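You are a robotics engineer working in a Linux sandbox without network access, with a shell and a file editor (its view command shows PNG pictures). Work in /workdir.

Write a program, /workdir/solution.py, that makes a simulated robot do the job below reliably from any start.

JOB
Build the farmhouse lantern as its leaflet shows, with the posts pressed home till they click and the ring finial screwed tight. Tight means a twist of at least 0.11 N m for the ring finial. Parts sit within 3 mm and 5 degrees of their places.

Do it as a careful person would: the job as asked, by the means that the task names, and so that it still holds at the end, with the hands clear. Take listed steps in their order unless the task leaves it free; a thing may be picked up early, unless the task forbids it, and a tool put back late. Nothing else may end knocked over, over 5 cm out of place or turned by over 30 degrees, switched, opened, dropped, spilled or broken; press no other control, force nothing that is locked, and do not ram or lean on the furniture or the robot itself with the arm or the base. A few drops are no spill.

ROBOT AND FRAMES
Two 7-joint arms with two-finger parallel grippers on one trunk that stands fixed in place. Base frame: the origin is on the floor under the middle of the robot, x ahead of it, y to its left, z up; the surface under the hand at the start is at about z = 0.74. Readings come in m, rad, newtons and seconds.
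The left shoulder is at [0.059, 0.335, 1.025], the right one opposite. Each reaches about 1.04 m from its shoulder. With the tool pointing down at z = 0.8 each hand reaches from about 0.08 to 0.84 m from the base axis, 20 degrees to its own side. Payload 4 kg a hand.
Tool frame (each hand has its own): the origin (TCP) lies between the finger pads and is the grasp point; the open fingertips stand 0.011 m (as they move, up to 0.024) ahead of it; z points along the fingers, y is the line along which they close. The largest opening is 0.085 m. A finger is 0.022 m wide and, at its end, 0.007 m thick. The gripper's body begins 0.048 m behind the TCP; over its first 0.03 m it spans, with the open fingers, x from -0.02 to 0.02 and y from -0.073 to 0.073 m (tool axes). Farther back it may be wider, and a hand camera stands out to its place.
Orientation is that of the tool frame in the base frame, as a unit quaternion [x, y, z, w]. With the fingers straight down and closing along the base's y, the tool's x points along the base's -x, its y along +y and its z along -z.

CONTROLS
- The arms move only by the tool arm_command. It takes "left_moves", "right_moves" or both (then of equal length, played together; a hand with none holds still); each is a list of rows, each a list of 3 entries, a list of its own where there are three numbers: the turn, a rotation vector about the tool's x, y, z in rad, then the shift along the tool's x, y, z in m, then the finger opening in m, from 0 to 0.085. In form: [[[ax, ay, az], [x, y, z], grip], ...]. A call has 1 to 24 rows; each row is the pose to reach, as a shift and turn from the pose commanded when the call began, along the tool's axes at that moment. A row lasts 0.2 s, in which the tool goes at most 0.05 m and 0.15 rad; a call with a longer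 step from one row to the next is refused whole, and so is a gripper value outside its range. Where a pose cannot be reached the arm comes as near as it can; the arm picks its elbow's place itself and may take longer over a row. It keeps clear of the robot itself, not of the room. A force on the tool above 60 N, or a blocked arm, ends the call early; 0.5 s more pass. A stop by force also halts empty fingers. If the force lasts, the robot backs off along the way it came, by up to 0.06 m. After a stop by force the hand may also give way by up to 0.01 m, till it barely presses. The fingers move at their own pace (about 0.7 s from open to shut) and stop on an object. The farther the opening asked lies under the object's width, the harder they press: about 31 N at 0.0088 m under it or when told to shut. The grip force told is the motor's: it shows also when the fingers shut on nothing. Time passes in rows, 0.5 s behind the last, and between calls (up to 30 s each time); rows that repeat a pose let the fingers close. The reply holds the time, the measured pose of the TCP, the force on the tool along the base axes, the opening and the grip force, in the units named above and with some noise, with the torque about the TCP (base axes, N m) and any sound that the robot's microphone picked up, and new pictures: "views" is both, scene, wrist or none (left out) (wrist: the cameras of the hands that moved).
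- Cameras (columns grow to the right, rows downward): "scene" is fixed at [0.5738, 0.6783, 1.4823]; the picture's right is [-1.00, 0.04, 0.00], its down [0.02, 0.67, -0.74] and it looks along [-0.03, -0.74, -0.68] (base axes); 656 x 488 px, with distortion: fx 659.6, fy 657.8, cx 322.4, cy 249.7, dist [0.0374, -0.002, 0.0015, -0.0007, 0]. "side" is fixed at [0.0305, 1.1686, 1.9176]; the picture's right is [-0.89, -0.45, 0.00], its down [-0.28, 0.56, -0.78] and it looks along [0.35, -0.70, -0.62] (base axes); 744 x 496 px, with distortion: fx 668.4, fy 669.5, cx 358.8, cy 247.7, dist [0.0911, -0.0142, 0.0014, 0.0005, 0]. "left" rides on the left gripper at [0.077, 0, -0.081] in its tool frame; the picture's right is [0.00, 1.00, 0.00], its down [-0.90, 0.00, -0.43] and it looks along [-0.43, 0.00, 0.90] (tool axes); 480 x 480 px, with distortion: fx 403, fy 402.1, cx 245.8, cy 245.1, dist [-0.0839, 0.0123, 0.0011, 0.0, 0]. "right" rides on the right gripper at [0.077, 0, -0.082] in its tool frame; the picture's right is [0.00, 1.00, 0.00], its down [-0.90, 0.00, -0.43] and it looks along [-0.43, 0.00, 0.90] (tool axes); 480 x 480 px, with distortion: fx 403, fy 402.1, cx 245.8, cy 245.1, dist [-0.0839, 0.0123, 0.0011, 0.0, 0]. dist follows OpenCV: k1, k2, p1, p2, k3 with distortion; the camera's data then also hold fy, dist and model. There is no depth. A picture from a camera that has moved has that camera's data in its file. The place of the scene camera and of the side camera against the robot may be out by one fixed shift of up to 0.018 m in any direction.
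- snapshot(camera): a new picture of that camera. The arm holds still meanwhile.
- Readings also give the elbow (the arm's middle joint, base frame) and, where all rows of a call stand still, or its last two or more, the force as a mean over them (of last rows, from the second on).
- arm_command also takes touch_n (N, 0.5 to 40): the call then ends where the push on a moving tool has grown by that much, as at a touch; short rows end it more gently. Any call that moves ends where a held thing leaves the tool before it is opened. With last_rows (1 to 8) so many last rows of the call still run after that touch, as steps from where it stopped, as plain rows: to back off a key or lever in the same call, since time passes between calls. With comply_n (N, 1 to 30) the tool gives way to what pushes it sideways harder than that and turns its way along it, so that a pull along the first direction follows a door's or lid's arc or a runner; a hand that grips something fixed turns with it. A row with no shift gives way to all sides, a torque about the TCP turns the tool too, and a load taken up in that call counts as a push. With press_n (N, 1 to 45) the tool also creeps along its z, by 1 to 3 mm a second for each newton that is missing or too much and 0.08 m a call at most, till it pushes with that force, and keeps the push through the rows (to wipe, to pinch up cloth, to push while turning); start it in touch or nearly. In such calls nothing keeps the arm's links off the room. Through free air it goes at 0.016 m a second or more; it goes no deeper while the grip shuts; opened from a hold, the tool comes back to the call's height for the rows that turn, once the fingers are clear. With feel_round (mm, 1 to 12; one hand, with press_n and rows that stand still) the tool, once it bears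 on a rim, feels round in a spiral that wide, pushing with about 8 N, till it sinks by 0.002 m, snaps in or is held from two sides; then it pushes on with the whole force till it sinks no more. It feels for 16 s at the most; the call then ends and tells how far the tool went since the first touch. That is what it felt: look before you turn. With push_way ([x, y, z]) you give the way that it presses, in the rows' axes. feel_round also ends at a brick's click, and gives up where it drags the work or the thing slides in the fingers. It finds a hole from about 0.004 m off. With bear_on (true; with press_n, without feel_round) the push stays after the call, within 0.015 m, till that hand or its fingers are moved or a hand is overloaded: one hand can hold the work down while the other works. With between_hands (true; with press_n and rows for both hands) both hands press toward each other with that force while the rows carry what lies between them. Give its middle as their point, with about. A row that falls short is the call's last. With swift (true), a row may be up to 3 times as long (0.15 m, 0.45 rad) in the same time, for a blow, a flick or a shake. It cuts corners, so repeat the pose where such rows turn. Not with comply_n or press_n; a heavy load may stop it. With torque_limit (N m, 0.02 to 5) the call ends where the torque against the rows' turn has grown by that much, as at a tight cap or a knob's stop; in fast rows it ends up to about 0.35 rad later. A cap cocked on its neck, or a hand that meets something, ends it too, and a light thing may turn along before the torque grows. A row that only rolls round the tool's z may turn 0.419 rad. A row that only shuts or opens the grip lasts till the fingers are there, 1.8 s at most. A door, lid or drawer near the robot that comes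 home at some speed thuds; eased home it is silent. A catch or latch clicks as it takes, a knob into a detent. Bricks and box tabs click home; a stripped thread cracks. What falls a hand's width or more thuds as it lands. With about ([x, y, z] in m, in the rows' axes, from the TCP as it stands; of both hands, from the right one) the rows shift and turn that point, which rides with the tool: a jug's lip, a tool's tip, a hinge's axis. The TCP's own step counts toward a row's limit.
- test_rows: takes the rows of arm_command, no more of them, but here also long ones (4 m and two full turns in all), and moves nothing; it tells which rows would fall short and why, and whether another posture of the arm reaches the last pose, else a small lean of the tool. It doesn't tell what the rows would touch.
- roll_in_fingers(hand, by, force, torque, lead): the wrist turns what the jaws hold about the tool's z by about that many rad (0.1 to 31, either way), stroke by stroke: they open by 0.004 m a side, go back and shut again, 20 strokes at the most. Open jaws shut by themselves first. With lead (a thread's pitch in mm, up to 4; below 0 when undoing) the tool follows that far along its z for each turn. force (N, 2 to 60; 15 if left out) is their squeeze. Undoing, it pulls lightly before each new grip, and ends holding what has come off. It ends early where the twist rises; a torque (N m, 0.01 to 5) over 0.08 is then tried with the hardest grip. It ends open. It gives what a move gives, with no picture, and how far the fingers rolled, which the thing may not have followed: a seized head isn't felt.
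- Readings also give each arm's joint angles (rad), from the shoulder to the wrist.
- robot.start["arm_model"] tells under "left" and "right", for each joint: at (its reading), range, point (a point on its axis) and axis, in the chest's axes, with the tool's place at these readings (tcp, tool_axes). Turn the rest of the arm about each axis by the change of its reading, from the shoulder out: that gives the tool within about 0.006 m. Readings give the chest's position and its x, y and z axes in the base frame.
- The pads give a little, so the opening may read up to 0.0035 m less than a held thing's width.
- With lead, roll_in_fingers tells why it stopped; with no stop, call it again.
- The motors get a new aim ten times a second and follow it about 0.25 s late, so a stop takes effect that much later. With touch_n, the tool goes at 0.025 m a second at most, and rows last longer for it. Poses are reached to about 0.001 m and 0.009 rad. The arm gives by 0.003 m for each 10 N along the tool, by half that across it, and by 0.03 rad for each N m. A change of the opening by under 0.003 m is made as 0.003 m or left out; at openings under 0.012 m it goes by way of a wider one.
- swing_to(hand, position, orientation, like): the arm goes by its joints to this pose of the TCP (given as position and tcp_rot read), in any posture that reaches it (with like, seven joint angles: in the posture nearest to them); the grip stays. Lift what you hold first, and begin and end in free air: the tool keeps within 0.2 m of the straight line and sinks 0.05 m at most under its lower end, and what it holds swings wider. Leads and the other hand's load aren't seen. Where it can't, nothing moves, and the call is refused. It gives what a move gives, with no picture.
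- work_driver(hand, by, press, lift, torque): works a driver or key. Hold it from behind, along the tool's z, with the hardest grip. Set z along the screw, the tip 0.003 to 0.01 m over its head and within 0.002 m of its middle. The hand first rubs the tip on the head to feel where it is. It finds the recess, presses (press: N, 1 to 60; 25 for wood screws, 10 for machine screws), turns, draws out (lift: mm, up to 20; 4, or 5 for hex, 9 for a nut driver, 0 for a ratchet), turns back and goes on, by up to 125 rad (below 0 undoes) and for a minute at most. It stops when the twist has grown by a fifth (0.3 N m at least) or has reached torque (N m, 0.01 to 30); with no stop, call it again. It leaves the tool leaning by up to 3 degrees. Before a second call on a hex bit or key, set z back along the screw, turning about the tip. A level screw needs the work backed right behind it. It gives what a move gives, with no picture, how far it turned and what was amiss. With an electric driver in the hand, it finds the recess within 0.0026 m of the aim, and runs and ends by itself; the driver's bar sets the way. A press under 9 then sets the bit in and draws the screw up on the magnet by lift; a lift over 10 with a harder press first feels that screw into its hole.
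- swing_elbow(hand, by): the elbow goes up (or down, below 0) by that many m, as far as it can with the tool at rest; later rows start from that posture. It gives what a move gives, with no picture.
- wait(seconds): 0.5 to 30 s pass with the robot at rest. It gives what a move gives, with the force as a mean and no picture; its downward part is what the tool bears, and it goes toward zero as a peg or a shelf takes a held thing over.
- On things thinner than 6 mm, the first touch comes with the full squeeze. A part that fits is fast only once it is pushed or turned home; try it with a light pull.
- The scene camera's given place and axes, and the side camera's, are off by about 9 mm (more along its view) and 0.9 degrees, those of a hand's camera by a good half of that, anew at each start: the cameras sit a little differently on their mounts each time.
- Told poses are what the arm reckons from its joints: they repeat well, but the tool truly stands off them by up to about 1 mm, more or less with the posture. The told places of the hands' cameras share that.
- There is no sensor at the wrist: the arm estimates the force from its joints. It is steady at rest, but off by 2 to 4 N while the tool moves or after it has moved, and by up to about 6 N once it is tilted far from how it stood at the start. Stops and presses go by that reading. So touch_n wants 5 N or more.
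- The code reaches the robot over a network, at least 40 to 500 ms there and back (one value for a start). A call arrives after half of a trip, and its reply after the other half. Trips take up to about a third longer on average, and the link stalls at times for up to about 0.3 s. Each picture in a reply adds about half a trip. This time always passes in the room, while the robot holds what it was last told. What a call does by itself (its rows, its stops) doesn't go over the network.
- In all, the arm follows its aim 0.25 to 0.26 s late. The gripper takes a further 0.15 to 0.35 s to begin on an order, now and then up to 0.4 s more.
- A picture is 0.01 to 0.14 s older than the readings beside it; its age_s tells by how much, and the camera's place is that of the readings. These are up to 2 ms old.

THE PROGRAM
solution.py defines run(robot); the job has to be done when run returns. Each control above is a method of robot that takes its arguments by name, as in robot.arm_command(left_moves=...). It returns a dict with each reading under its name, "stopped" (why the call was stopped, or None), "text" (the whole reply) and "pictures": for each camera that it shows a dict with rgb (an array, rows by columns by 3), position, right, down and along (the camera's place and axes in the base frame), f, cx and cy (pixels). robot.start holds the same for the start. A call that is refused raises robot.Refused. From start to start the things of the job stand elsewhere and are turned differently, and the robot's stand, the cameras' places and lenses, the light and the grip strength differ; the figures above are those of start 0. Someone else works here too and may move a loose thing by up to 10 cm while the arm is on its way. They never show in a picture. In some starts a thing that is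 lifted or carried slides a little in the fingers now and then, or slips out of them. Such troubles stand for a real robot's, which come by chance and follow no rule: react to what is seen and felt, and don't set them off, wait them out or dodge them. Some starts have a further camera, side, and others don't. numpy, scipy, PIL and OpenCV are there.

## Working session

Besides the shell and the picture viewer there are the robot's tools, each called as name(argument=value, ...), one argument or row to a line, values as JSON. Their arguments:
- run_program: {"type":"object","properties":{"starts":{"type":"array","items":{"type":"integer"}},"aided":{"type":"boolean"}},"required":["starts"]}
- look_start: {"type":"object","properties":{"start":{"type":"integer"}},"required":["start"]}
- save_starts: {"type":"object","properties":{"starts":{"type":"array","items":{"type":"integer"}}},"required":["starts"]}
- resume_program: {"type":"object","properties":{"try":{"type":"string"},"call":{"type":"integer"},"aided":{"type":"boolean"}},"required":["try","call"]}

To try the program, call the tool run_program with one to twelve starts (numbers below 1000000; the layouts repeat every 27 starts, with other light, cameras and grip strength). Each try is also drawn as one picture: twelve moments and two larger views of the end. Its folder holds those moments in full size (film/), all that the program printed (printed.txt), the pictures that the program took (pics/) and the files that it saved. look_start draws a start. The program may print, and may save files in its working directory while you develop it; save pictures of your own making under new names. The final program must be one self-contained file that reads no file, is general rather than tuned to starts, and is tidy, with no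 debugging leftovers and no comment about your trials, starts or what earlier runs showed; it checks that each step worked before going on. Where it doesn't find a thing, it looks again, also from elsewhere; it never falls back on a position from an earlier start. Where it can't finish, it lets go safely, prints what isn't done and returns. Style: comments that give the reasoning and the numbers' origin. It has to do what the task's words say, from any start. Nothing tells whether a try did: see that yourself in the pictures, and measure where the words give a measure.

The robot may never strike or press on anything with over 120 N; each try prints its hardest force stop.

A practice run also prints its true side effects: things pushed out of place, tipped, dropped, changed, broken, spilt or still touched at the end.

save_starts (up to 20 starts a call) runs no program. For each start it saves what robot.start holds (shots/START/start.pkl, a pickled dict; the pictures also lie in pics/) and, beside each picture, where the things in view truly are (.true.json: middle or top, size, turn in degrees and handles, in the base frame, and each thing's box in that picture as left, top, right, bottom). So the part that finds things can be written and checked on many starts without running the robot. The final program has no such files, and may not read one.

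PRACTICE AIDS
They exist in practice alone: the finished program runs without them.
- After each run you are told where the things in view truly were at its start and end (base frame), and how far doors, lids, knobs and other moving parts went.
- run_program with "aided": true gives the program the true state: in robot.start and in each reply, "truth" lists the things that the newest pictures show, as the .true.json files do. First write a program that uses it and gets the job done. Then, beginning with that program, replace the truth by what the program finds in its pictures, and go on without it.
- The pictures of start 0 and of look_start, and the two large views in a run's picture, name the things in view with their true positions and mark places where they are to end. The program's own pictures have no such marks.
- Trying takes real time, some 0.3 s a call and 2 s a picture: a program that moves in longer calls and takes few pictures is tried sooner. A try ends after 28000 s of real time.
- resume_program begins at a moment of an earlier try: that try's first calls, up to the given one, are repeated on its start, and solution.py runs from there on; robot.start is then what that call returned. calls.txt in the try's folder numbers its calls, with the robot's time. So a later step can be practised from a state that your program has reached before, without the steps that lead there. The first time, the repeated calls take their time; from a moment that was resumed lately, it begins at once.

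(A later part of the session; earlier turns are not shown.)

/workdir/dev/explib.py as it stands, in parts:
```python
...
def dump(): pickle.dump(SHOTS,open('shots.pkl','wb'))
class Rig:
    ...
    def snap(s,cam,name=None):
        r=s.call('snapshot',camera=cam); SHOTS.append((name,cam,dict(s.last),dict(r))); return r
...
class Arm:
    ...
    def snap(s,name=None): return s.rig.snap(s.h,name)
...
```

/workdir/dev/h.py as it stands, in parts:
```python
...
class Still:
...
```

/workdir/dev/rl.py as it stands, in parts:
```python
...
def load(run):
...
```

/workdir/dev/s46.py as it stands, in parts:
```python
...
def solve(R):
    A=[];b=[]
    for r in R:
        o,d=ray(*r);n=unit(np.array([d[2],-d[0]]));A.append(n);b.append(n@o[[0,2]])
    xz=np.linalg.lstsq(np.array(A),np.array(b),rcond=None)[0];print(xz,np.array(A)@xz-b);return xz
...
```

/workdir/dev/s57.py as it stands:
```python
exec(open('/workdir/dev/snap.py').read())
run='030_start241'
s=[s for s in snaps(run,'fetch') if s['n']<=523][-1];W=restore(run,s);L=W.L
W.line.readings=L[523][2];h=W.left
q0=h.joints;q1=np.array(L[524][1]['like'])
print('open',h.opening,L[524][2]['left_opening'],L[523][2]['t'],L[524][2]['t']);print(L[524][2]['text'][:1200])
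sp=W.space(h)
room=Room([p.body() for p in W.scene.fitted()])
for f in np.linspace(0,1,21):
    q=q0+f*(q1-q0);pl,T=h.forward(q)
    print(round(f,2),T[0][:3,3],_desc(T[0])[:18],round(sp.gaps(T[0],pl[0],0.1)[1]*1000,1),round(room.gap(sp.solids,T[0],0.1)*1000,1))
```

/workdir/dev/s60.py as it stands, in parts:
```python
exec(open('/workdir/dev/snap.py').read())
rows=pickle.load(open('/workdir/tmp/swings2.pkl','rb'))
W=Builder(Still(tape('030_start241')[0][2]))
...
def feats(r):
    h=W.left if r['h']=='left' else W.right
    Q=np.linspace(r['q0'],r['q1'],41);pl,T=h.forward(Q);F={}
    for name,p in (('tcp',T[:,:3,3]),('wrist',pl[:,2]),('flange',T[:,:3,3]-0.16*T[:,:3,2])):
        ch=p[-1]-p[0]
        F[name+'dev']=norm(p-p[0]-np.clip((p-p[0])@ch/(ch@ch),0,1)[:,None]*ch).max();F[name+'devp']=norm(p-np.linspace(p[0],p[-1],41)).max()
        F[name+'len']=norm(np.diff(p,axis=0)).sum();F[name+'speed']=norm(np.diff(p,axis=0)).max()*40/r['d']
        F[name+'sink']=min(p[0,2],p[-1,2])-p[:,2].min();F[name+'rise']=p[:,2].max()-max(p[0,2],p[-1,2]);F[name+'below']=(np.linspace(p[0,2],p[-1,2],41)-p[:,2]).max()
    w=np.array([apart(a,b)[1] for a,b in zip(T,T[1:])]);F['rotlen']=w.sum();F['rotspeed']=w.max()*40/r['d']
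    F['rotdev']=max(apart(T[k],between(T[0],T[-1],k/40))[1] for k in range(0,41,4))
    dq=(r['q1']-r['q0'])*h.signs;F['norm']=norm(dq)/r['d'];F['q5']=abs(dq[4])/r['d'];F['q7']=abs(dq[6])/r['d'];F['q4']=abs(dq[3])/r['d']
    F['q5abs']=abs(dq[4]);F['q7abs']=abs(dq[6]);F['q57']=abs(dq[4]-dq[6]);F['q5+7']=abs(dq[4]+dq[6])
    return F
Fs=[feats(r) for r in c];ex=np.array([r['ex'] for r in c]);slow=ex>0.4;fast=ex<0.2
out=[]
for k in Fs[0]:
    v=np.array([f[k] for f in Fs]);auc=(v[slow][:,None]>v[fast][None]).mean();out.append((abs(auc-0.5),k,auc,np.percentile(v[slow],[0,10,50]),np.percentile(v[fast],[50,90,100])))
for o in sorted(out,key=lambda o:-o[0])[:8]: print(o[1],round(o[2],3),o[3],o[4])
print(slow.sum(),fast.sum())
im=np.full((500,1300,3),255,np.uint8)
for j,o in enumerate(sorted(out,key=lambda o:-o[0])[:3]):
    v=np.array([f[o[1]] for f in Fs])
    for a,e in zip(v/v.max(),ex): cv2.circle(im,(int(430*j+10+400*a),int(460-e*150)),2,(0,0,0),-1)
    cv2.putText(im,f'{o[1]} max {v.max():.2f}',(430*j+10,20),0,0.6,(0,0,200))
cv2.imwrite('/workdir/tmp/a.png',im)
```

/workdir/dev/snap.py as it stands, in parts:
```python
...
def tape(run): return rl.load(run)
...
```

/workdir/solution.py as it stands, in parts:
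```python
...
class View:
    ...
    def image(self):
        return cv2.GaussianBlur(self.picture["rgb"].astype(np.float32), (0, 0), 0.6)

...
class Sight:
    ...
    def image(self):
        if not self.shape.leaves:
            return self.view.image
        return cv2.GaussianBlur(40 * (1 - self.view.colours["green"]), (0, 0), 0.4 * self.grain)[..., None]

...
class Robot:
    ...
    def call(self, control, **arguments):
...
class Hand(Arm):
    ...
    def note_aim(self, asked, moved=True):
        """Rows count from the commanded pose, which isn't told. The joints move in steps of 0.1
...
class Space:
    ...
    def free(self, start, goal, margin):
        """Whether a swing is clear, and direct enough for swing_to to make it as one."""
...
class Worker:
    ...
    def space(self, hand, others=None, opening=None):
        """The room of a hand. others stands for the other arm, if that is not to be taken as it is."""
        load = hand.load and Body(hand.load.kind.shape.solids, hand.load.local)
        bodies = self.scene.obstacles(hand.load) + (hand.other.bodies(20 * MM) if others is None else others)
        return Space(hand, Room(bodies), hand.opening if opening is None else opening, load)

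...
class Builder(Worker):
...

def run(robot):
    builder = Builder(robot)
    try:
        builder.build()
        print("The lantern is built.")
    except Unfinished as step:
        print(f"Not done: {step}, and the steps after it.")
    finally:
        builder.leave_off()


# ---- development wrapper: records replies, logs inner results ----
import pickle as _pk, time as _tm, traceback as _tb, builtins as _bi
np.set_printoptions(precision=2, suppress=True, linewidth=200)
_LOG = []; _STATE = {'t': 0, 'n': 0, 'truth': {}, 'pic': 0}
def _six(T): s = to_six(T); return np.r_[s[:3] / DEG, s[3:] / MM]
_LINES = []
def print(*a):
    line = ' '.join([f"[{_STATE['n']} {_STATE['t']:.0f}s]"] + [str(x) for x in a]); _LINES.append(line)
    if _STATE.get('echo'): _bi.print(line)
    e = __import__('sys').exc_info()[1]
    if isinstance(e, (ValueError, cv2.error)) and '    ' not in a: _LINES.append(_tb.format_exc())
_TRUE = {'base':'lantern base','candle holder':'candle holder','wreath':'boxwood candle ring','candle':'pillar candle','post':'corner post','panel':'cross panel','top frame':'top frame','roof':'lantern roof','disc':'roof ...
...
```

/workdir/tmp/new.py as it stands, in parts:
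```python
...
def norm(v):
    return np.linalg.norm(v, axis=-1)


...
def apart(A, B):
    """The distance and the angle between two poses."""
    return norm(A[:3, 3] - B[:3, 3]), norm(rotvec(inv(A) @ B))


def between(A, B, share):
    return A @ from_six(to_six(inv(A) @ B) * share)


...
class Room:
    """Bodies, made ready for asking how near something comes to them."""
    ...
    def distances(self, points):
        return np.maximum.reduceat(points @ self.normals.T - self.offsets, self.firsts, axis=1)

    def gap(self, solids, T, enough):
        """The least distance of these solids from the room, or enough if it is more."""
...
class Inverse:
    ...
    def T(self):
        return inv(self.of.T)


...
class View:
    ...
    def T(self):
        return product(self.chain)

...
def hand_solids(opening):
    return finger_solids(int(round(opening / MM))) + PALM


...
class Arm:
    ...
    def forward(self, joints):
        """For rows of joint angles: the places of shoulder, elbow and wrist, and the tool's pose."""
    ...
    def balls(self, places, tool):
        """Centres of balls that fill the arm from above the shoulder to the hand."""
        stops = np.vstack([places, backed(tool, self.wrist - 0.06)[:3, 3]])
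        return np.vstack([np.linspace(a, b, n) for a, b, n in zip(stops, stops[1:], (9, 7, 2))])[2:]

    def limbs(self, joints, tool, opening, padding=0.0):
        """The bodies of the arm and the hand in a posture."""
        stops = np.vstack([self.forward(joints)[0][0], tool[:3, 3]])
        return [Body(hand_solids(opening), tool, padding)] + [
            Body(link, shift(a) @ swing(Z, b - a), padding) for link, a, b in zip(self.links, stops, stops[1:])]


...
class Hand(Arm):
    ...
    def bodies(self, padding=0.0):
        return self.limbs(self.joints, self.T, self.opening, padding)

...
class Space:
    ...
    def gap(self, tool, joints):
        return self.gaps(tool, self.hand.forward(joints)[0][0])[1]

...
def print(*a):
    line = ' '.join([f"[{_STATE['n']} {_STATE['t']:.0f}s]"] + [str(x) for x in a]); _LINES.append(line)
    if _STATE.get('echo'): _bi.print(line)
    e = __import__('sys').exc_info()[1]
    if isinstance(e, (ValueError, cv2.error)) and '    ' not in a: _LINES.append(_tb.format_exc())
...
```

View /workdir/tmp/a.png

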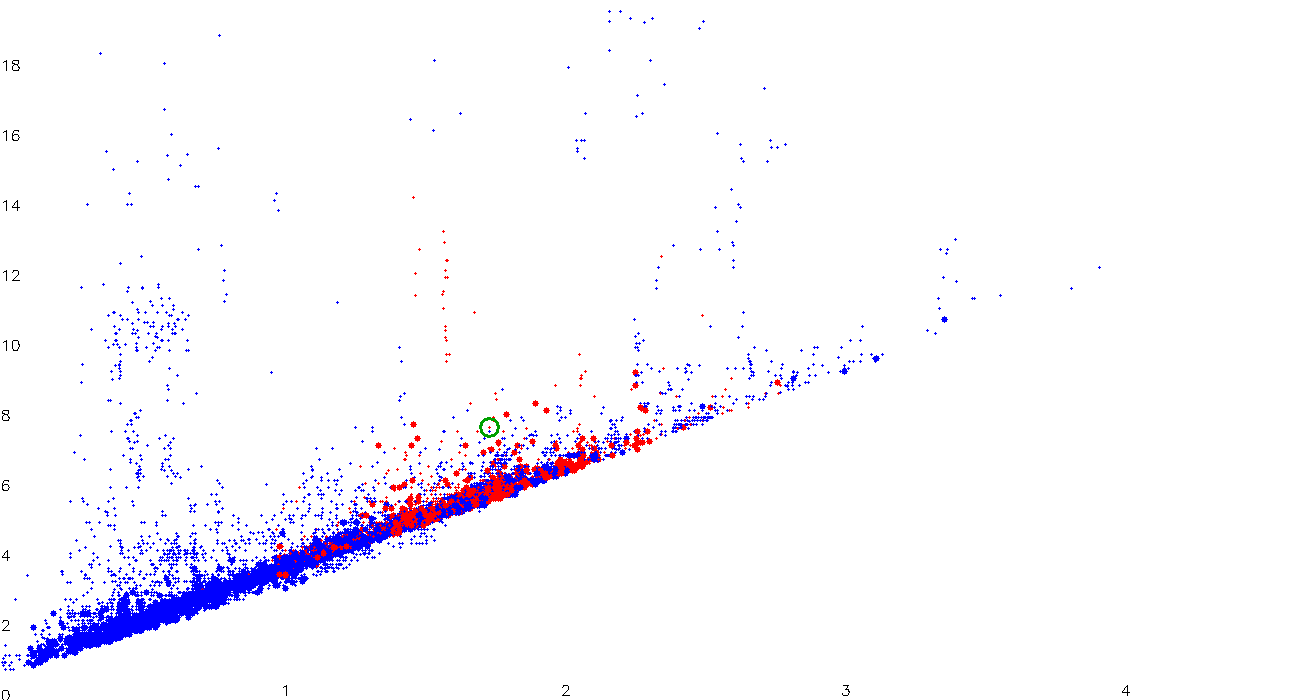

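```bash
cd /workdir && cat >> dev/s57.py <<'E'
print('straight, slerp | straight, joint-linear turn')
Ts=h.forward(np.linspace(q0,q1,11))[1]
for k in range(11):
    A=between(Ts[0],Ts[-1],k/10);B=Ts[k].copy();B[:3,3]=Ts[0][:3,3]+(Ts[-1][:3,3]-Ts[0][:3,3])*k/10
    print(k,round(room.gap(sp.solids,A,0.1)*1000),round(room.gap(sp.solids,B,0.1)*1000))
print('other',[round(Room(W.right.bodies()).gap(sp.solids,T,0.3)*1000) for T in Ts])
print('arm',[round((Room(W.right.bodies()).distances(h.balls(pl,T)).min()-0.05)*1000) for pl,T in zip(*h.forward(np.linspace(q0,q1,11)))])
E
python3 dev/s57.py | tail -14; grep -h "refused" runs/0[23]*/log.txt | cut -c1-220 | head -3; python3 - <<'E'
import pickle,glob,collections
C=collections.Counter()
for f in sorted(glob.glob('/workdir/runs/0[23][0-9]_*/log.pkl'))[-40:]:
    for n,kw,r in pickle.load(open(f,'rb')):
        if n=='swing_to':
            if isinstance(r,str): C[r[:250]]+=1
            else:
                for l in r['text'].split('\n'):
                    if not l.startswith(('left','right','chest','t:','truth')): C[l[:150]]+=1
print(C.most_common(12))
E
```

```text
straight, slerp | straight, joint-linear turn
0 57 57
1 48 43
2 38 32
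3 39 29
4 34 20
5 25 18
6 23 22
7 26 26
8 28 28
9 29 29
10 25 25
other [75, 68, 92, 107, 112, 114, 106, 94, 79, 62, 62]
arm [201, 195, 188, 180, 170, 159, 145, 129, 110, 94, 79]
[201 414s] pressing post 2 home: arm_command was refused: row 1 steps farther than a row can; nothing moved
[282 492s] panel 1: swing_to was refused: it found no way there; nothing moved
[412 733s] post 4: swing_to was refused: it found no way there; nothing moved
[('stops so far: 1, the hardest at 60 N', 109), ('it found no way there; nothing moved', 30), ('stopped (right hand): the held thing left the tool; the commanded pose is now the measured one', 5), ('heard: thud', 3), ('stopped (left hand): the held thing left the tool; the commanded pose is now the measured one', 2), ('heard: thud, thud', 1), ('stopped (left hand): the force on the tool passed its limit at 60 N (the readings are from after the stop); the commanded pose is now the measured one', 1)]
```

```bash
cd /workdir && python3 - <<'E'
s=open('dev/s60.py').read()
s=s[:s.index("Fs=[feats")]
s=s.replace("    return F","""    o=h.other;room=Room(o.limbs(r['other'],o.forward(r['other'])[1][0],0.085))
    F['otherhand']=min(room.gap(hand_solids(0.085),t,0.4) for t in T[::5]);F['otherarm']=min(room.distances(h.balls(p,t)).min() for p,t in zip(pl[::5],T[::5]))
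    f=r['q0'][5]/(r['q0'][5]-r['q1'][5]);x=r['q0']+f*(r['q1']-r['q0'])
    for k in (1,3,4,6): F[f'x{k+1}']=abs(x[k])
    F['d']=r['d'];F['q4abs']=abs(dq[3]);F['minq6']=min(abs(r['q0'][5]),abs(r['q1'][5]));F['endq6']=abs(r['q1'][5]);F['rot']=apart(T[0],T[-1])[1]
    return F""")
s+='''
Fs=[feats(r) for r in c];ex=np.array([r['ex'] for r in c]);slow=ex>0.4;fast=ex<0.2
import itertools
K=[k for k in Fs[0] if np.std([f[k] for f in Fs])>1e-6];V=np.array([[f[k] for k in K] for f in Fs]);pickle.dump((K,V,ex),open('/workdir/tmp/feats.pkl','wb'))
U=((V-V.mean(0))/V.std(0))[slow|fast];y=slow[slow|fast]*1.0
def logit(A):
    A=np.c_[A,np.ones(len(A))];w=np.zeros(A.shape[1])
    for _ in range(12):
        p=1/(1+np.exp(-A@w));w+=np.linalg.solve((A*(p*(1-p))[:,None]).T@A+0.02*np.eye(len(w)),A.T@(y-p)-0.02*w)
    p=1/(1+np.exp(-A@w));return -(y*np.log(p+1e-9)+(1-y)*np.log(1-p+1e-9)).sum(),w
for n in (1,2,3):
    R=sorted(((*logit(U[:,list(ix)]),ix) for ix in itertools.combinations(range(len(K)),n)),key=lambda r:r[0])
    for l,w,ix in R[:4]: print(round(l),[K[i] for i in ix],w)
'''
open('dev/s60.py','w').write(s)
E
OMP_NUM_THREADS=1 python3 dev/s60.py 2>&1 | tail -14
```

```text
143 ['rotspeed'] [ 1.259 -2.745]
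145 ['norm'] [ 1.259 -2.775]
147 ['q7abs'] [ 1.093 -2.644]
150 ['q7'] [ 1.108 -2.663]
126 ['rotlen', 'norm'] [ 0.932  1.285 -2.987]
126 ['norm', 'rot'] [ 1.659  0.984 -3.029]
129 ['tcpdev', 'q7'] [ 1.189  1.112 -3.147]
131 ['tcpdev', 'q7abs'] [ 1.077  0.975 -3.025]
120 ['tcpdev', 'norm', 'rot'] [ 0.742  1.495  0.864 -3.27 ]
121 ['tcpsink', 'rotlen', 'norm'] [-1.238  1.004  1.135 -3.367]
121 ['tcpdev', 'rotlen', 'norm'] [ 0.619  0.775  1.165 -3.18 ]
122 ['tcpsink', 'norm', 'rot'] [-1.24   1.554  1.083 -3.432]
```

```bash
cd /workdir && awk '{t=$2; n=split("59 151 214 296 464 642 983 1148 1676",a," "); for(i=1;i<=n;i++) if (t>a[i]-1.2 && t<a[i]+1.2) print a[i], $0}' runs/030_start241/calls.txt; ls runs/030_start241; ls runs | head -30 | tr '\n' ' '; ls runs/001*/film runs/003*/film | head -30 | tr '\n' ' '; head -12 runs/001*/calls.txt
```

```text
59 12 59.0 s swing_to
59 13 59.5 s snapshot
151 40 151.2 s arm_command
151 41 151.7 s snapshot
214 77 213.5 s arm_command
296 116 295.6 s arm_command
296 117 296.0 s snapshot
464 188 464.1 s arm_command
464 189 464.5 s snapshot
642 262 642.0 s swing_to
642 263 642.4 s snapshot
983 382 982.7 s arm_command
1148 444 1148.1 s arm_command
1148 445 1148.5 s snapshot
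1676 568 1676.1 s swing_to
1676 569 1676.6 s snapshot
calls.txt
film
film.png
log.pkl
log.txt
pics
printed.txt
snaps.pkl
solution.py
003_start0 004_start0 005_start0 006_start21 007_start21 008_start21 009_start21 010_start21 011_start21 012_start21 013_start21 014_start21 015_start21 016_start100 016_start101 016_start102 016_start103 017_start0 017_start21 018_start21 019_start21 020_start0 020_start104 020_start105 020_start21 021_start109 021_start111 021_start115 021_start116 021_start120 runs/003_start0/film: 00_0s.png 01_0s.png 02_0s.png 03_0s.png 04_0s.png 05_0s.png 06_5s.png 07_5s.png 08_5s.png 09_5s.png 10_5s.png 11_5s.png ls: cannot access 'runs/001*/film': No such file or directory
head: cannot open 'runs/001*/calls.txt' for reading: No such file or directory
```

```bash
cd /workdir && cat > dev/mkexp.py <<'E'
import pickle,numpy as np
rows=pickle.load(open('/workdir/tmp/swings2.pkl','rb'))
S=sorted([r for r in rows if r['chain'] and r['flip']],key=lambda r:-r['ex'])
pick=[next(r for r in rows if r['run']=='030_start241' and r['i']==524)]+[S[k] for k in (0,3,4,6,7,8,10,11,13)]
C=[(r['h'],r['q0'].tolist(),r['q1'].tolist(),r['other'].tolist(),round(float(r['ex']),1)) for r in pick]
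open('/workdir/tmp/exp.py','w').write('\nCASES='+repr(C)+'''
def run(robot):
    W=Builder(robot);out=[]
    def go(h,q):
        t=W.line.readings['t'];q0=h.joints;T=h.forward(q)[1][0]
        try: W.line.call('swing_to',hand=h.name,position=T[:3,3].tolist(),orientation=Rotation.from_matrix(T[:3,:3]).as_quat().tolist(),like=list(q))
        except NoWay: return 'no'
        h.note_aim(None)
        return f"{W.line.readings['t']-t-2.884*np.abs(h.joints-q0).max()-0.865:.1f}"+('!' if np.abs(h.joints-q).max()>0.15 else '')
    for name,q0,q1,other,ex in CASES:
        h=W.left if name=='left' else W.right;q0,q1=np.array(q0),np.array(q1);up=0
        go(h.other,h.other.parked);go(h,h.parked)
        while h.forward(np.linspace(q0,q1,9))[1][:,2,3].min()<0.96: q0[1]-=0.05;q1[1]-=0.05;up+=1
        go(h,q0);line=[f'{name} was {ex} up {up} |']
        for k in range(3): line+=[go(h,q1),go(h,q0),',']
        cuts=sorted(np.clip([(s*0.5-q0[5])/(q1[5]-q0[5]) for s in (1,-1)],0,1))
        line+=['| split']+[go(h,q0+f*(q1-q0)) for f in cuts+[1]]
        for w in (0.25,0.1,0.0):
            go(h,q0);cuts=sorted(np.clip([(s*w-q0[5])/(q1[5]-q0[5]) for s in (1,-1)],0,1))
            line+=[f'| {w}']+[go(h,q0+f*(q1-q0)) for f in cuts+[1]]
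        print(*line)
''')
E
python3 dev/mkexp.py && cat src/[a-z]_*.py tmp/exp.py > solution.py
```

```text
(no output)
```

run_program(
  starts=[0],
  aided=true,
)

```text
start 0: the program ran to its end; ended at 961 s after 240 calls; force stops 0; side effects: none; picture: runs/031_start0/film.png
truly, at the start (base frame, m): candle holder middle [0.534, -0.257, 0.762], turned 81.0 degrees; boxwood candle ring middle [0.68, -0.255, 0.757], turned -90.0 degrees; pillar candle middle [0.789, -0.156, 0.788], turned 70.0 degrees; cross panel middle [0.575, 0.255, 0.813], turned -90.0 degrees; cross panel middle [0.64, 0.255, 0.813], turned -90.0 degrees; cross panel middle [0.705, 0.255, 0.813], turned -90.0 degrees; cross panel middle [0.77, 0.255, 0.813], turned -90.0 degrees; top frame middle [0.833, -0.427, 0.757], turned 83.0 degrees; lantern roof middle [0.561, -0.389, 0.79], turned 15.0 degrees; roof disc middle [0.555, 0.053, 0.762], turned -90.0 degrees; corner post middle [0.575, 0.125, 0.83], turned -90.0 degrees; corner post middle [0.64, 0.125, 0.83], turned -90.0 degrees; corner post middle [0.705, 0.125, 0.83], turned -90.0 degrees; corner post middle [0.77, 0.125, 0.83], turned -90.0 degrees; ring finial middle [0.659, -0.176, 0.756], turned -23.0 degrees; lantern base middle [0.66, -0.065, 0.761], turned -90.0 degrees
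truly, at the end (base frame, m): candle holder middle [0.534, -0.257, 0.762], turned 81.0 degrees; boxwood candle ring middle [0.68, -0.255, 0.757], turned -90.0 degrees; pillar candle middle [0.789, -0.156, 0.788], turned 70.0 degrees; cross panel middle [0.575, 0.255, 0.813], turned -90.0 degrees; cross panel middle [0.64, 0.255, 0.813], turned -90.0 degrees; cross panel middle [0.705, 0.255, 0.813], turned -90.0 degrees; cross panel middle [0.77, 0.255, 0.813], turned -90.0 degrees; top frame middle [0.833, -0.427, 0.757], turned 83.0 degrees; lantern roof middle [0.561, -0.389, 0.79], turned 15.0 degrees; roof disc middle [0.555, 0.053, 0.762], turned -90.0 degrees; corner post middle [0.575, 0.125, 0.83], turned -90.0 degrees; corner post middle [0.64, 0.125, 0.83], turned -90.0 degrees; corner post middle [0.705, 0.125, 0.83], turned -90.0 degrees; corner post middle [0.77, 0.125, 0.83], turned -90.0 degrees; ring finial middle [0.659, -0.176, 0.756], turned -23.0 degrees; lantern base middle [0.66, -0.065, 0.761], turned -90.0 degrees
left was 1.6 up 5 | 0.3 1.4 , -0.1 1.1 , 0.4 0.5 , | split -0.2 -0.0 -0.1 | 0.25 -0.0 -0.1 -0.0 | 0.1 -0.1 -0.1 -0.1 | 0.0 -0.0 -0.1 -0.1
right was 2.7 up 2 | -0.1 -0.0 , -0.2 -0.1 , -0.1 -0.1 , | split -0.1 -0.0 -0.0 | 0.25 -0.1 -0.1 -0.0 | 0.1 -0.0 -0.1 -0.1 | 0.0 -0.1 -0.1 -0.1
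right was 2.3 up 5 | 0.3 -0.1 , -0.1 0.0 , -0.1 0.0 , | split -0.1 -0.1 -0.1 | 0.25 0.0 -0.1 -0.1 | 0.1 -0.0 -0.3 -0.1 | 0.0 -0.0 -0.1 -0.1
right was 2.0 up 0 | 0.0 -0.0 , 0.2 -0.0 , 0.8 0.9 , | split -0.1 -0.1 -0.1 | 0.25 -0.1 -0.1 -0.1 | 0.1 -0.0 -0.1 -0.1 | 0.0 -0.6! 0.4! -0.1
left was 1.9 up 0 | 0.1 1.4 , 0.7 0.9 , 0.5 0.9 , | split 0.1 -0.1 -0.1 | 0.25 -0.1 -0.1 -0.1 | 0.1 -0.1 -0.1 -0.2 | 0.0 -0.1 0.2 -0.1
right was 1.8 up 0 | -0.1 -0.1 , -0.0 0.1 , 0.7 0.2 , | split -0.1 -0.1 -0.0 | 0.25 -0.1 -0.0 -0.1 | 0.1 -0.0 -0.1 -0.1 | 0.0 0.0 0.2 -0.1
right was 1.7 up 0 | 0.2 0.7 , 0.9 1.1 , 0.1 0.8 , | split -0.1 -0.0 -0.1 | 0.25 -0.1 -0.0 -0.2 | 0.1 -0.2 -0.0 -0.3 | 0.0 0.1 -0.2 -0.1
left was 1.5 up 0 | -0.1 -0.1 , -0.1 -0.1 , -0.1 -0.1 , | split -0.1 -0.1 -0.0 | 0.25 -0.1 -0.2 -0.1 | 0.1 0.0 -0.1 -0.1 | 0.0 -0.1 -0.1 -0.2
left was 1.4 up 3 | -0.0 -0.1 , -0.1 2.1 , -0.2 -0.1 , | split -0.1 -0.1 -0.1 | 0.25 -0.0 -0.0 -0.1 | 0.1 0.0 -0.0 -0.1 | 0.0 -0.0 -0.1 -0.1
right was 1.3 up 0 | -0.1 -0.1 , -0.0 -0.1 , 0.1 -0.1 , | split -0.1 -0.2 0.0 | 0.25 -0.0 -0.1 -0.1 | 0.1 -0.1 -0.2 -0.1 | 0.0 -0.1 -0.1 -0.1
```

```bash
cd /workdir && cat > dev/s61.py <<'E'
exec(open('/workdir/dev/snap.py').read())
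rows=pickle.load(open('/workdir/tmp/swings2.pkl','rb'))
W=Builder(Still(tape('030_start241')[0][2]))
def dev(r):
    h=W.left if r['h']=='left' else W.right
    p=h.forward(np.linspace(r['q0'],r['q1'],30))[1][:,:3,3];ch=p[-1]-p[0]
    return norm(p-p[0]-np.clip((p-p[0])@ch/(ch@ch+1e-9),0,1)[:,None]*ch).max(),min(p[0,2],p[-1,2])-p[:,2].min()
for r in rows: r['dev'],r['sink']=dev(r)
c=[r for r in rows if r['chain'] and not r['stopped']]
for lo in np.arange(0,0.17,0.01):
    s=[r for r in c if lo<=r['dev']<lo+0.01];print(f"{lo:.2f} n {len(s)} flips {sum(r['flip'] for r in s)} >0.25: {sum(r['ex']>0.25 for r in s)} >0.5: {sum(r['ex']>0.5 for r in s)} (flips {sum(r['ex']>0.5 and r['flip'] for r in s)}) all swings {sum(lo<=r['dev']<lo+0.01 for r in rows)}")
np.set_printoptions(precision=1,floatmode='fixed')
for r in [r for r in c if r['ex']>0.5 and r['dev']<0.08][:14]: print(f"{r['ex']:.1f} dev {r['dev']:.3f} sink {r['sink']:.3f}",r['h'],r['q0'],r['q1']-r['q0'],r['run'],r['i'])
E
OMP_NUM_THREADS=1 python3 dev/s61.py; python3 - <<'E'
import pickle,glob,numpy as np
np.set_printoptions(precision=2,suppress=True,linewidth=200)
D=[];R=[]
for f in sorted(glob.glob('/workdir/runs/0[23][0-9]_*/log.pkl'))[-48:]:
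    prev=None
    for n,kw,r in pickle.load(open(f,'rb')):
        if n=='swing_to':
            if isinstance(r,str): R.append((kw['hand'],np.array(prev[kw['hand']+'_joint angles']),np.array(kw['like'])))
            elif not r['stopped']: D.append(np.r_[kw['like'],np.abs(np.array(r[kw['hand']+'_joint angles'])-kw['like']).max()])
        if isinstance(r,dict) and 'left_position' in r: prev=r
D=np.array(D);print(np.percentile(D[:,7],[50,90,99,99.9,100]))
for j in (1,5):
    for lo,hi in ((0,.05),(.05,.1),(.1,.2),(.2,.3),(.3,.5),(.5,3)):
        m=(np.abs(D[:,j])>=lo)&(np.abs(D[:,j])<hi)
        if m.any(): print(j+1,lo,m.sum(),np.percentile(D[m,7],[50,95,100]))
for r in R[:14]: print(*r)
E
```

```text
0.00 n 366 flips 5 >0.25: 6 >0.5: 4 (flips 0) all swings 1340
0.01 n 537 flips 9 >0.25: 25 >0.5: 19 (flips 0) all swings 1594
0.02 n 287 flips 12 >0.25: 10 >0.5: 8 (flips 0) all swings 922
0.03 n 220 flips 19 >0.25: 1 >0.5: 1 (flips 0) all swings 780
0.04 n 135 flips 38 >0.25: 3 >0.5: 3 (flips 1) all swings 603
0.05 n 111 flips 34 >0.25: 4 >0.5: 3 (flips 0) all swings 414
0.06 n 74 flips 31 >0.25: 4 >0.5: 2 (flips 1) all swings 274
0.07 n 64 flips 33 >0.25: 2 >0.5: 1 (flips 1) all swings 209
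0.08 n 57 flips 48 >0.25: 1 >0.5: 1 (flips 1) all swings 212
0.09 n 68 flips 56 >0.25: 4 >0.5: 1 (flips 1) all swings 296
0.10 n 50 flips 41 >0.25: 5 >0.5: 3 (flips 3) all swings 202
0.11 n 83 flips 72 >0.25: 7 >0.5: 5 (flips 5) all swings 198
0.12 n 71 flips 67 >0.25: 12 >0.5: 9 (flips 9) all swings 209
0.13 n 35 flips 35 >0.25: 9 >0.5: 5 (flips 5) all swings 105
0.14 n 36 flips 36 >0.25: 10 >0.5: 9 (flips 9) all swings 89
0.15 n 44 flips 43 >0.25: 14 >0.5: 12 (flips 12) all swings 98
0.16 n 4 flips 4 >0.25: 3 >0.5: 1 (flips 1) all swings 4
0.8 dev 0.011 sink 0.000 right [ 0.0  0.8  0.0  0.8  0.0  1.4 -0.2] [ 0.3 -0.2 -0.0  0.4  0.0 -0.2 -0.1] 025_start137 392
0.6 dev 0.056 sink 0.000 left [ 1.1  0.6  0.0  1.7 -0.4  0.5  0.5] [-0.8 -0.4 -0.0 -0.1  0.4  0.6 -0.6] 025_start139 108
0.6 dev 0.012 sink 0.000 left [ 0.5  0.6  0.0  1.0  0.3  0.9 -0.7] [ 0.2  0.4  0.0 -0.3  0.1  0.2 -0.2] 025_start139 155
0.8 dev 0.003 sink 0.000 right [ 0.3  0.8  0.0  1.2 -0.0  0.9  0.1] [ 0.1  0.0 -0.0  0.1  0.0 -0.1 -0.0] 025_start149 99
0.7 dev 0.012 sink 0.000 left [ 0.5  0.6  0.0  1.1  0.3  0.9 -0.7] [ 0.2  0.4 -0.0 -0.3  0.1  0.2 -0.2] 025_start149 164
0.7 dev 0.019 sink 0.000 left [ 0.1  0.4 -0.0  1.6 -0.2  0.5  1.1] [ 0.2  0.3  0.0  0.1 -0.1  0.2  0.1] 027_start167 447
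0.9 dev 0.043 sink 0.000 right [ 0.2  0.3 -0.1  1.4  0.6  0.5 -0.5] [ 0.3  0.6  0.0 -1.1 -0.5  1.4 -0.5] 027_start172 560
0.8 dev 0.022 sink 0.005 right [ 0.0  0.7 -0.0  1.2  0.1  0.5  0.4] [ 0.3  0.2  0.0 -0.7 -0.1  1.0 -0.4] 027_start175 165
0.6 dev 0.012 sink 0.000 left [ 0.5  0.6  0.0  1.1  0.3  0.9 -0.7] [ 0.2  0.4  0.0 -0.3  0.0  0.2 -0.2] 027_start188 382
0.6 dev 0.013 sink 0.000 left [ 0.6  0.6  0.0  1.1  0.3  0.8 -0.7] [ 0.2  0.5 -0.0 -0.3  0.1  0.2 -0.2] 028_start203 216
0.5 dev 0.014 sink 0.000 left [-0.1  0.4 -0.0  1.9 -0.8  1.0 -0.6] [-0.3  0.3  0.0  0.4 -0.8  0.1 -0.3] 028_start203 454
0.7 dev 0.012 sink 0.000 left [ 0.5  0.6  0.0  1.1  0.3  0.9 -0.7] [ 0.2  0.4 -0.0 -0.3  0.1  0.2 -0.2] 028_start204 145
0.7 dev 0.015 sink 0.000 left [ 0.3  0.6 -0.0  0.7 -0.1  1.5  0.5] [ 0.5  0.3  0.0 -0.3  0.4  0.0 -1.3] 028_start204 281
0.8 dev 0.013 sink 0.000 left [ 0.6  0.5  0.0  1.1  0.2  1.0 -0.6] [ 0.2  0.5  0.0 -0.3  0.0  0.2 -0.2] 028_start207 171
[0.02 0.05 0.09 0.18 0.33]
2 0 96 [0.06 0.19 0.33]
2 0.05 191 [0.06 0.11 0.17]
2 0.1 1350 [0.03 0.07 0.1 ]
2 0.2 456 [0.02 0.05 0.07]
2 0.3 1111 [0.02 0.04 0.08]
2 0.5 3587 [0.02 0.05 0.09]
6 0.1 2 [0.04 0.05 0.06]
6 0.3 79 [0.02 0.06 0.07]
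6 0.5 6710 [0.02 0.06 0.33]
right [-0.21  0.79 -0.02  1.49  0.67 -0.49 -0.07] [-0.19  1.11  0.    0.66  0.    1.13  0.07]
right [ 0.2   0.49 -0.04  1.86  0.04 -0.51  0.27] [ 0.44  0.82  0.    2.17  0.08 -1.58 -0.01]
right [ 0.07  0.48 -0.03  1.83  0.46 -0.49 -0.12] [ 0.09  0.84 -0.    2.06  0.93 -1.59 -0.19]
left [ 0.29 -0.21  0.    1.94  0.41  0.56  0.05] [-0.07  0.57  0.    1.91  1.79 -0.94 -0.82]
right [ 0.17  0.33 -0.    1.88  0.4  -0.51  1.09] [ 0.06  0.81 -0.    2.08  0.76 -1.54  0.09]
right [ 0.08  0.52 -0.17  1.68  0.55 -0.68  0.08] [ 0.26  0.8   0.    0.89  0.    1.4  -0.  ]
right [-0.34  0.31 -0.05  1.71  0.84 -0.5  -1.38] [-0.13  0.87 -0.    1.16 -0.01  1.14 -2.11]
right [ 0.04  0.51 -0.17  1.26  0.01  0.51 -2.15] [-0.16  0.83  0.    2.08  1.15 -1.63 -0.48]
right [ 0.47  0.78 -0.01  1.26 -0.9   1.03 -0.11] [ 0.58  0.78  0.    0.48 -0.11  1.81  0.96]
right [ 0.07  0.49 -0.03  1.84  0.32 -0.5  -0.07] [ 0.1   0.83 -0.    2.12  0.67 -1.57 -0.13]
left [ 0.2   1.03 -0.02  0.31 -0.67  1.61 -1.87] [-0.26 -0.13  0.    1.82  0.    1.28 -0.  ]
right [ 0.    0.64 -0.04  0.99 -0.06  0.5  -1.33] [-0.18  0.71 -0.    2.06  1.24 -1.44  0.34]
right [ 0.1   0.98 -0.54  1.39 -1.64 -0.68  1.52] [ 0.45  0.38 -0.27  1.48 -0.35  0.5   1.31]
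right [ 0.08  0.5  -0.    1.8   0.32 -0.5  -0.08] [ 0.1   0.83  0.    2.12  0.67 -1.57 -0.12]
```

```bash
cd /workdir && cat > tmp/exp.py <<'E'

def run(robot):
    import pickle
    W=Builder(robot);out=[];rng=np.random.default_rng(int(W.first_views[0].image.sum())%100003)
    def go(h,q):
        t=W.line.readings['t'];q0=h.joints;T=h.forward(q)[1][0];ok=True
        try: W.line.call('swing_to',hand=h.name,position=T[:3,3].tolist(),orientation=Rotation.from_matrix(T[:3,:3]).as_quat().tolist(),like=list(q))
        except NoWay: ok=False
        h.note_aim(None)
        return dict(h=h.name,q0=q0,like=q,q1=h.joints,dt=W.line.readings['t']-t,ok=ok)
    h=W.right;go(h.other,h.other.parked);go(h,h.parked);sp=W.space(h)
    lo=np.array([-0.9,-0.4,-0.7,0.5,-1.9,-1.8,-2.3]);hi=np.array([0.8,1.0,0.7,2.25,1.9,1.8,2.3]);n=0
    while n<110:
        q0=h.joints
        for tries in range(300):
            size=rng.choice([0.3,0.5,0.7,0.9,1.2]) if tries%100==0 else size
            q=q0+size*rng.choice([-1,1],7)*np.where(np.arange(7)<3,min(1,0.5/size)*rng.random(7),1)
            if (q>lo).all() and (q<hi).all() and abs(q[5])>0.12 and h.forward(q)[1][0][2,2]<-0.1 and h.forward(q)[1][0][0,3]>0.35 and sp.free(q0,q,0.03): break
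        else:
            go(h,h.parked);continue
        W.line.call('wait',seconds=0.5)
        out.append(go(h,q));n+=1
    pickle.dump(out,open('sw.pkl','wb'))
E
cat src/[a-z]_*.py tmp/exp.py > solution.py
```

```text
(no output)
```

run_program(
  starts=[0,21,100],
  aided=true,
)

```text
start 0: the program ran to its end; ended at 449 s after 228 calls; force stops 0; side effects: none; picture: runs/032_start0/film.png
truly, at the start (base frame, m): candle holder middle [0.534, -0.257, 0.762], turned 81.0 degrees; boxwood candle ring middle [0.68, -0.255, 0.757], turned -90.0 degrees; pillar candle middle [0.789, -0.156, 0.788], turned 70.0 degrees; cross panel middle [0.575, 0.255, 0.813], turned -90.0 degrees; cross panel middle [0.64, 0.255, 0.813], turned -90.0 degrees; cross panel middle [0.705, 0.255, 0.813], turned -90.0 degrees; cross panel middle [0.77, 0.255, 0.813], turned -90.0 degrees; top frame middle [0.833, -0.427, 0.757], turned 83.0 degrees; lantern roof middle [0.561, -0.389, 0.79], turned 15.0 degrees; roof disc middle [0.555, 0.053, 0.762], turned -90.0 degrees; corner post middle [0.575, 0.125, 0.83], turned -90.0 degrees; corner post middle [0.64, 0.125, 0.83], turned -90.0 degrees; corner post middle [0.705, 0.125, 0.83], turned -90.0 degrees; corner post middle [0.77, 0.125, 0.83], turned -90.0 degrees; ring finial middle [0.659, -0.176, 0.756], turned -23.0 degrees; lantern base middle [0.66, -0.065, 0.761], turned -90.0 degrees
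truly, at the end (base frame, m): candle holder middle [0.534, -0.257, 0.762], turned 81.0 degrees; boxwood candle ring middle [0.68, -0.255, 0.757], turned -90.0 degrees; pillar candle middle [0.789, -0.156, 0.788], turned 70.0 degrees; cross panel middle [0.575, 0.255, 0.813], turned -90.0 degrees; cross panel middle [0.64, 0.255, 0.813], turned -90.0 degrees; cross panel middle [0.705, 0.255, 0.813], turned -90.0 degrees; cross panel middle [0.77, 0.255, 0.813], turned -90.0 degrees; top frame middle [0.833, -0.427, 0.757], turned 83.0 degrees; lantern roof middle [0.561, -0.389, 0.79], turned 15.0 degrees; roof disc middle [0.555, 0.053, 0.762], turned -90.0 degrees; corner post middle [0.575, 0.125, 0.83], turned -90.0 degrees; corner post middle [0.64, 0.125, 0.83], turned -90.0 degrees; corner post middle [0.705, 0.125, 0.83], turned -90.0 degrees; corner post middle [0.77, 0.125, 0.83], turned -90.0 degrees; ring finial middle [0.659, -0.176, 0.756], turned -23.0 degrees

start 21: the program ran to its end; ended at 455 s after 230 calls; force stops 0; side effects: none; picture: runs/032_start21/film.png
truly, at the start (base frame, m): candle holder middle [0.52, -0.205, 0.762], turned -90.0 degrees; boxwood candle ring middle [0.652, -0.201, 0.757], turned -96.0 degrees; pillar candle middle [0.758, -0.207, 0.788], turned 4.0 degrees; cross panel middle [0.525, 0.305, 0.813], turned -90.0 degrees; cross panel middle [0.59, 0.305, 0.813], turned -90.0 degrees; cross panel middle [0.655, 0.305, 0.813], turned -90.0 degrees; cross panel middle [0.72, 0.305, 0.813], turned -90.0 degrees; top frame middle [0.743, -0.419, 0.759], turned -161.0 degrees; lantern roof middle [0.497, -0.375, 0.79], turned -155.0 degrees; roof disc middle [0.505, 0.103, 0.762],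 turned -90.0 degrees; corner post middle [0.525, 0.175, 0.83], turned -90.0 degrees; corner post middle [0.59, 0.175, 0.83], turned -90.0 degrees; corner post middle [0.655, 0.175, 0.83], turned -90.0 degrees; corner post middle [0.72, 0.175, 0.83], turned -90.0 degrees; ring finial middle [0.5, -0.133, 0.776], turned -90.0 degrees; lantern base middle [0.61, -0.015, 0.761], turned -90.0 degrees
truly, at the end (base frame, m): candle holder middle [0.52, -0.205, 0.762], turned -90.0 degrees; boxwood candle ring middle [0.652, -0.201, 0.757], turned -96.0 degrees; pillar candle middle [0.758, -0.207, 0.788], turned 4.0 degrees; cross panel middle [0.525, 0.305, 0.813], turned -90.0 degrees; cross panel middle [0.59, 0.305, 0.813], turned -90.0 degrees; cross panel middle [0.655, 0.305, 0.813], turned -90.0 degrees; cross panel middle [0.72, 0.305, 0.813], turned -90.0 degrees; top frame middle [0.743, -0.419, 0.759], turned -161.0 degrees; lantern roof middle [0.497, -0.375, 0.79], turned -155.0 degrees; roof disc middle [0.505, 0.103, 0.762], turned -90.0 degrees; corner post middle [0.525, 0.175, 0.83], turned -90.0 degrees; corner post middle [0.59, 0.175, 0.83], turned -90.0 degrees; corner post middle [0.655, 0.175, 0.83], turned -90.0 degrees; corner post middle [0.72, 0.175, 0.83], turned -90.0 degrees; ring finial middle [0.5, -0.133, 0.776], turned -90.0 degrees; lantern leaflet middle [0.897, -0.015, 0.873], turned -90.0 degrees

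start 100: the program ran to its end; ended at 458 s after 225 calls; force stops 0; side effects: none; picture: runs/032_start100/film.png
truly, at the start (base frame, m): candle holder middle [0.537, -0.203, 0.762], turned -72.0 degrees; boxwood candle ring middle [0.63, -0.155, 0.757], turned -90.0 degrees; pillar candle middle [0.729, 0.015, 0.788], turned 147.0 degrees; cross panel middle [0.525, 0.355, 0.813], turned -90.0 degrees; cross panel middle [0.59, 0.355, 0.813], turned -90.0 degrees; cross panel middle [0.655, 0.355, 0.813], turned -90.0 degrees; cross panel middle [0.72, 0.355, 0.813], turned -90.0 degrees; top frame middle [0.781, -0.281, 0.757], turned -85.0 degrees; lantern roof middle [0.502, -0.372, 0.79], turned -111.0 degrees; roof disc middle [0.505, 0.153, 0.762], turned -90.0 degrees; corner post middle [0.525, 0.225, 0.83], turned -90.0 degrees; corner post middle [0.59, 0.225, 0.83], turned -90.0 degrees; corner post middle [0.655, 0.225, 0.83], turned -90.0 degrees; corner post middle [0.72, 0.225, 0.83], turned -90.0 degrees; ring finial middle [0.497, -0.031, 0.756], turned -76.0 degrees; lantern base middle [0.61, 0.035, 0.761], turned -90.0 degrees
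truly, at the end (base frame, m): candle holder middle [0.537, -0.203, 0.762], turned -72.0 degrees; boxwood candle ring middle [0.63, -0.155, 0.757], turned -90.0 degrees; pillar candle middle [0.729, 0.015, 0.788], turned 147.0 degrees; cross panel middle [0.525, 0.355, 0.813], turned -90.0 degrees; cross panel middle [0.59, 0.355, 0.813], turned -90.0 degrees; cross panel middle [0.655, 0.355, 0.813], turned -90.0 degrees; cross panel middle [0.72, 0.355, 0.813], turned -90.0 degrees; top frame middle [0.781, -0.281, 0.757], turned -85.0 degrees; lantern roof middle [0.502, -0.372, 0.79], turned -111.0 degrees; roof disc middle [0.505, 0.153, 0.762], turned -90.0 degrees; corner post middle [0.525, 0.225, 0.83], turned -90.0 degrees; corner post middle [0.59, 0.225, 0.83], turned -90.0 degrees; corner post middle [0.655, 0.225, 0.83], turned -90.0 degrees; corner post middle [0.72, 0.225, 0.83], turned -90.0 degrees; ring finial middle [0.497, -0.031, 0.756], turned -76.0 degrees
```

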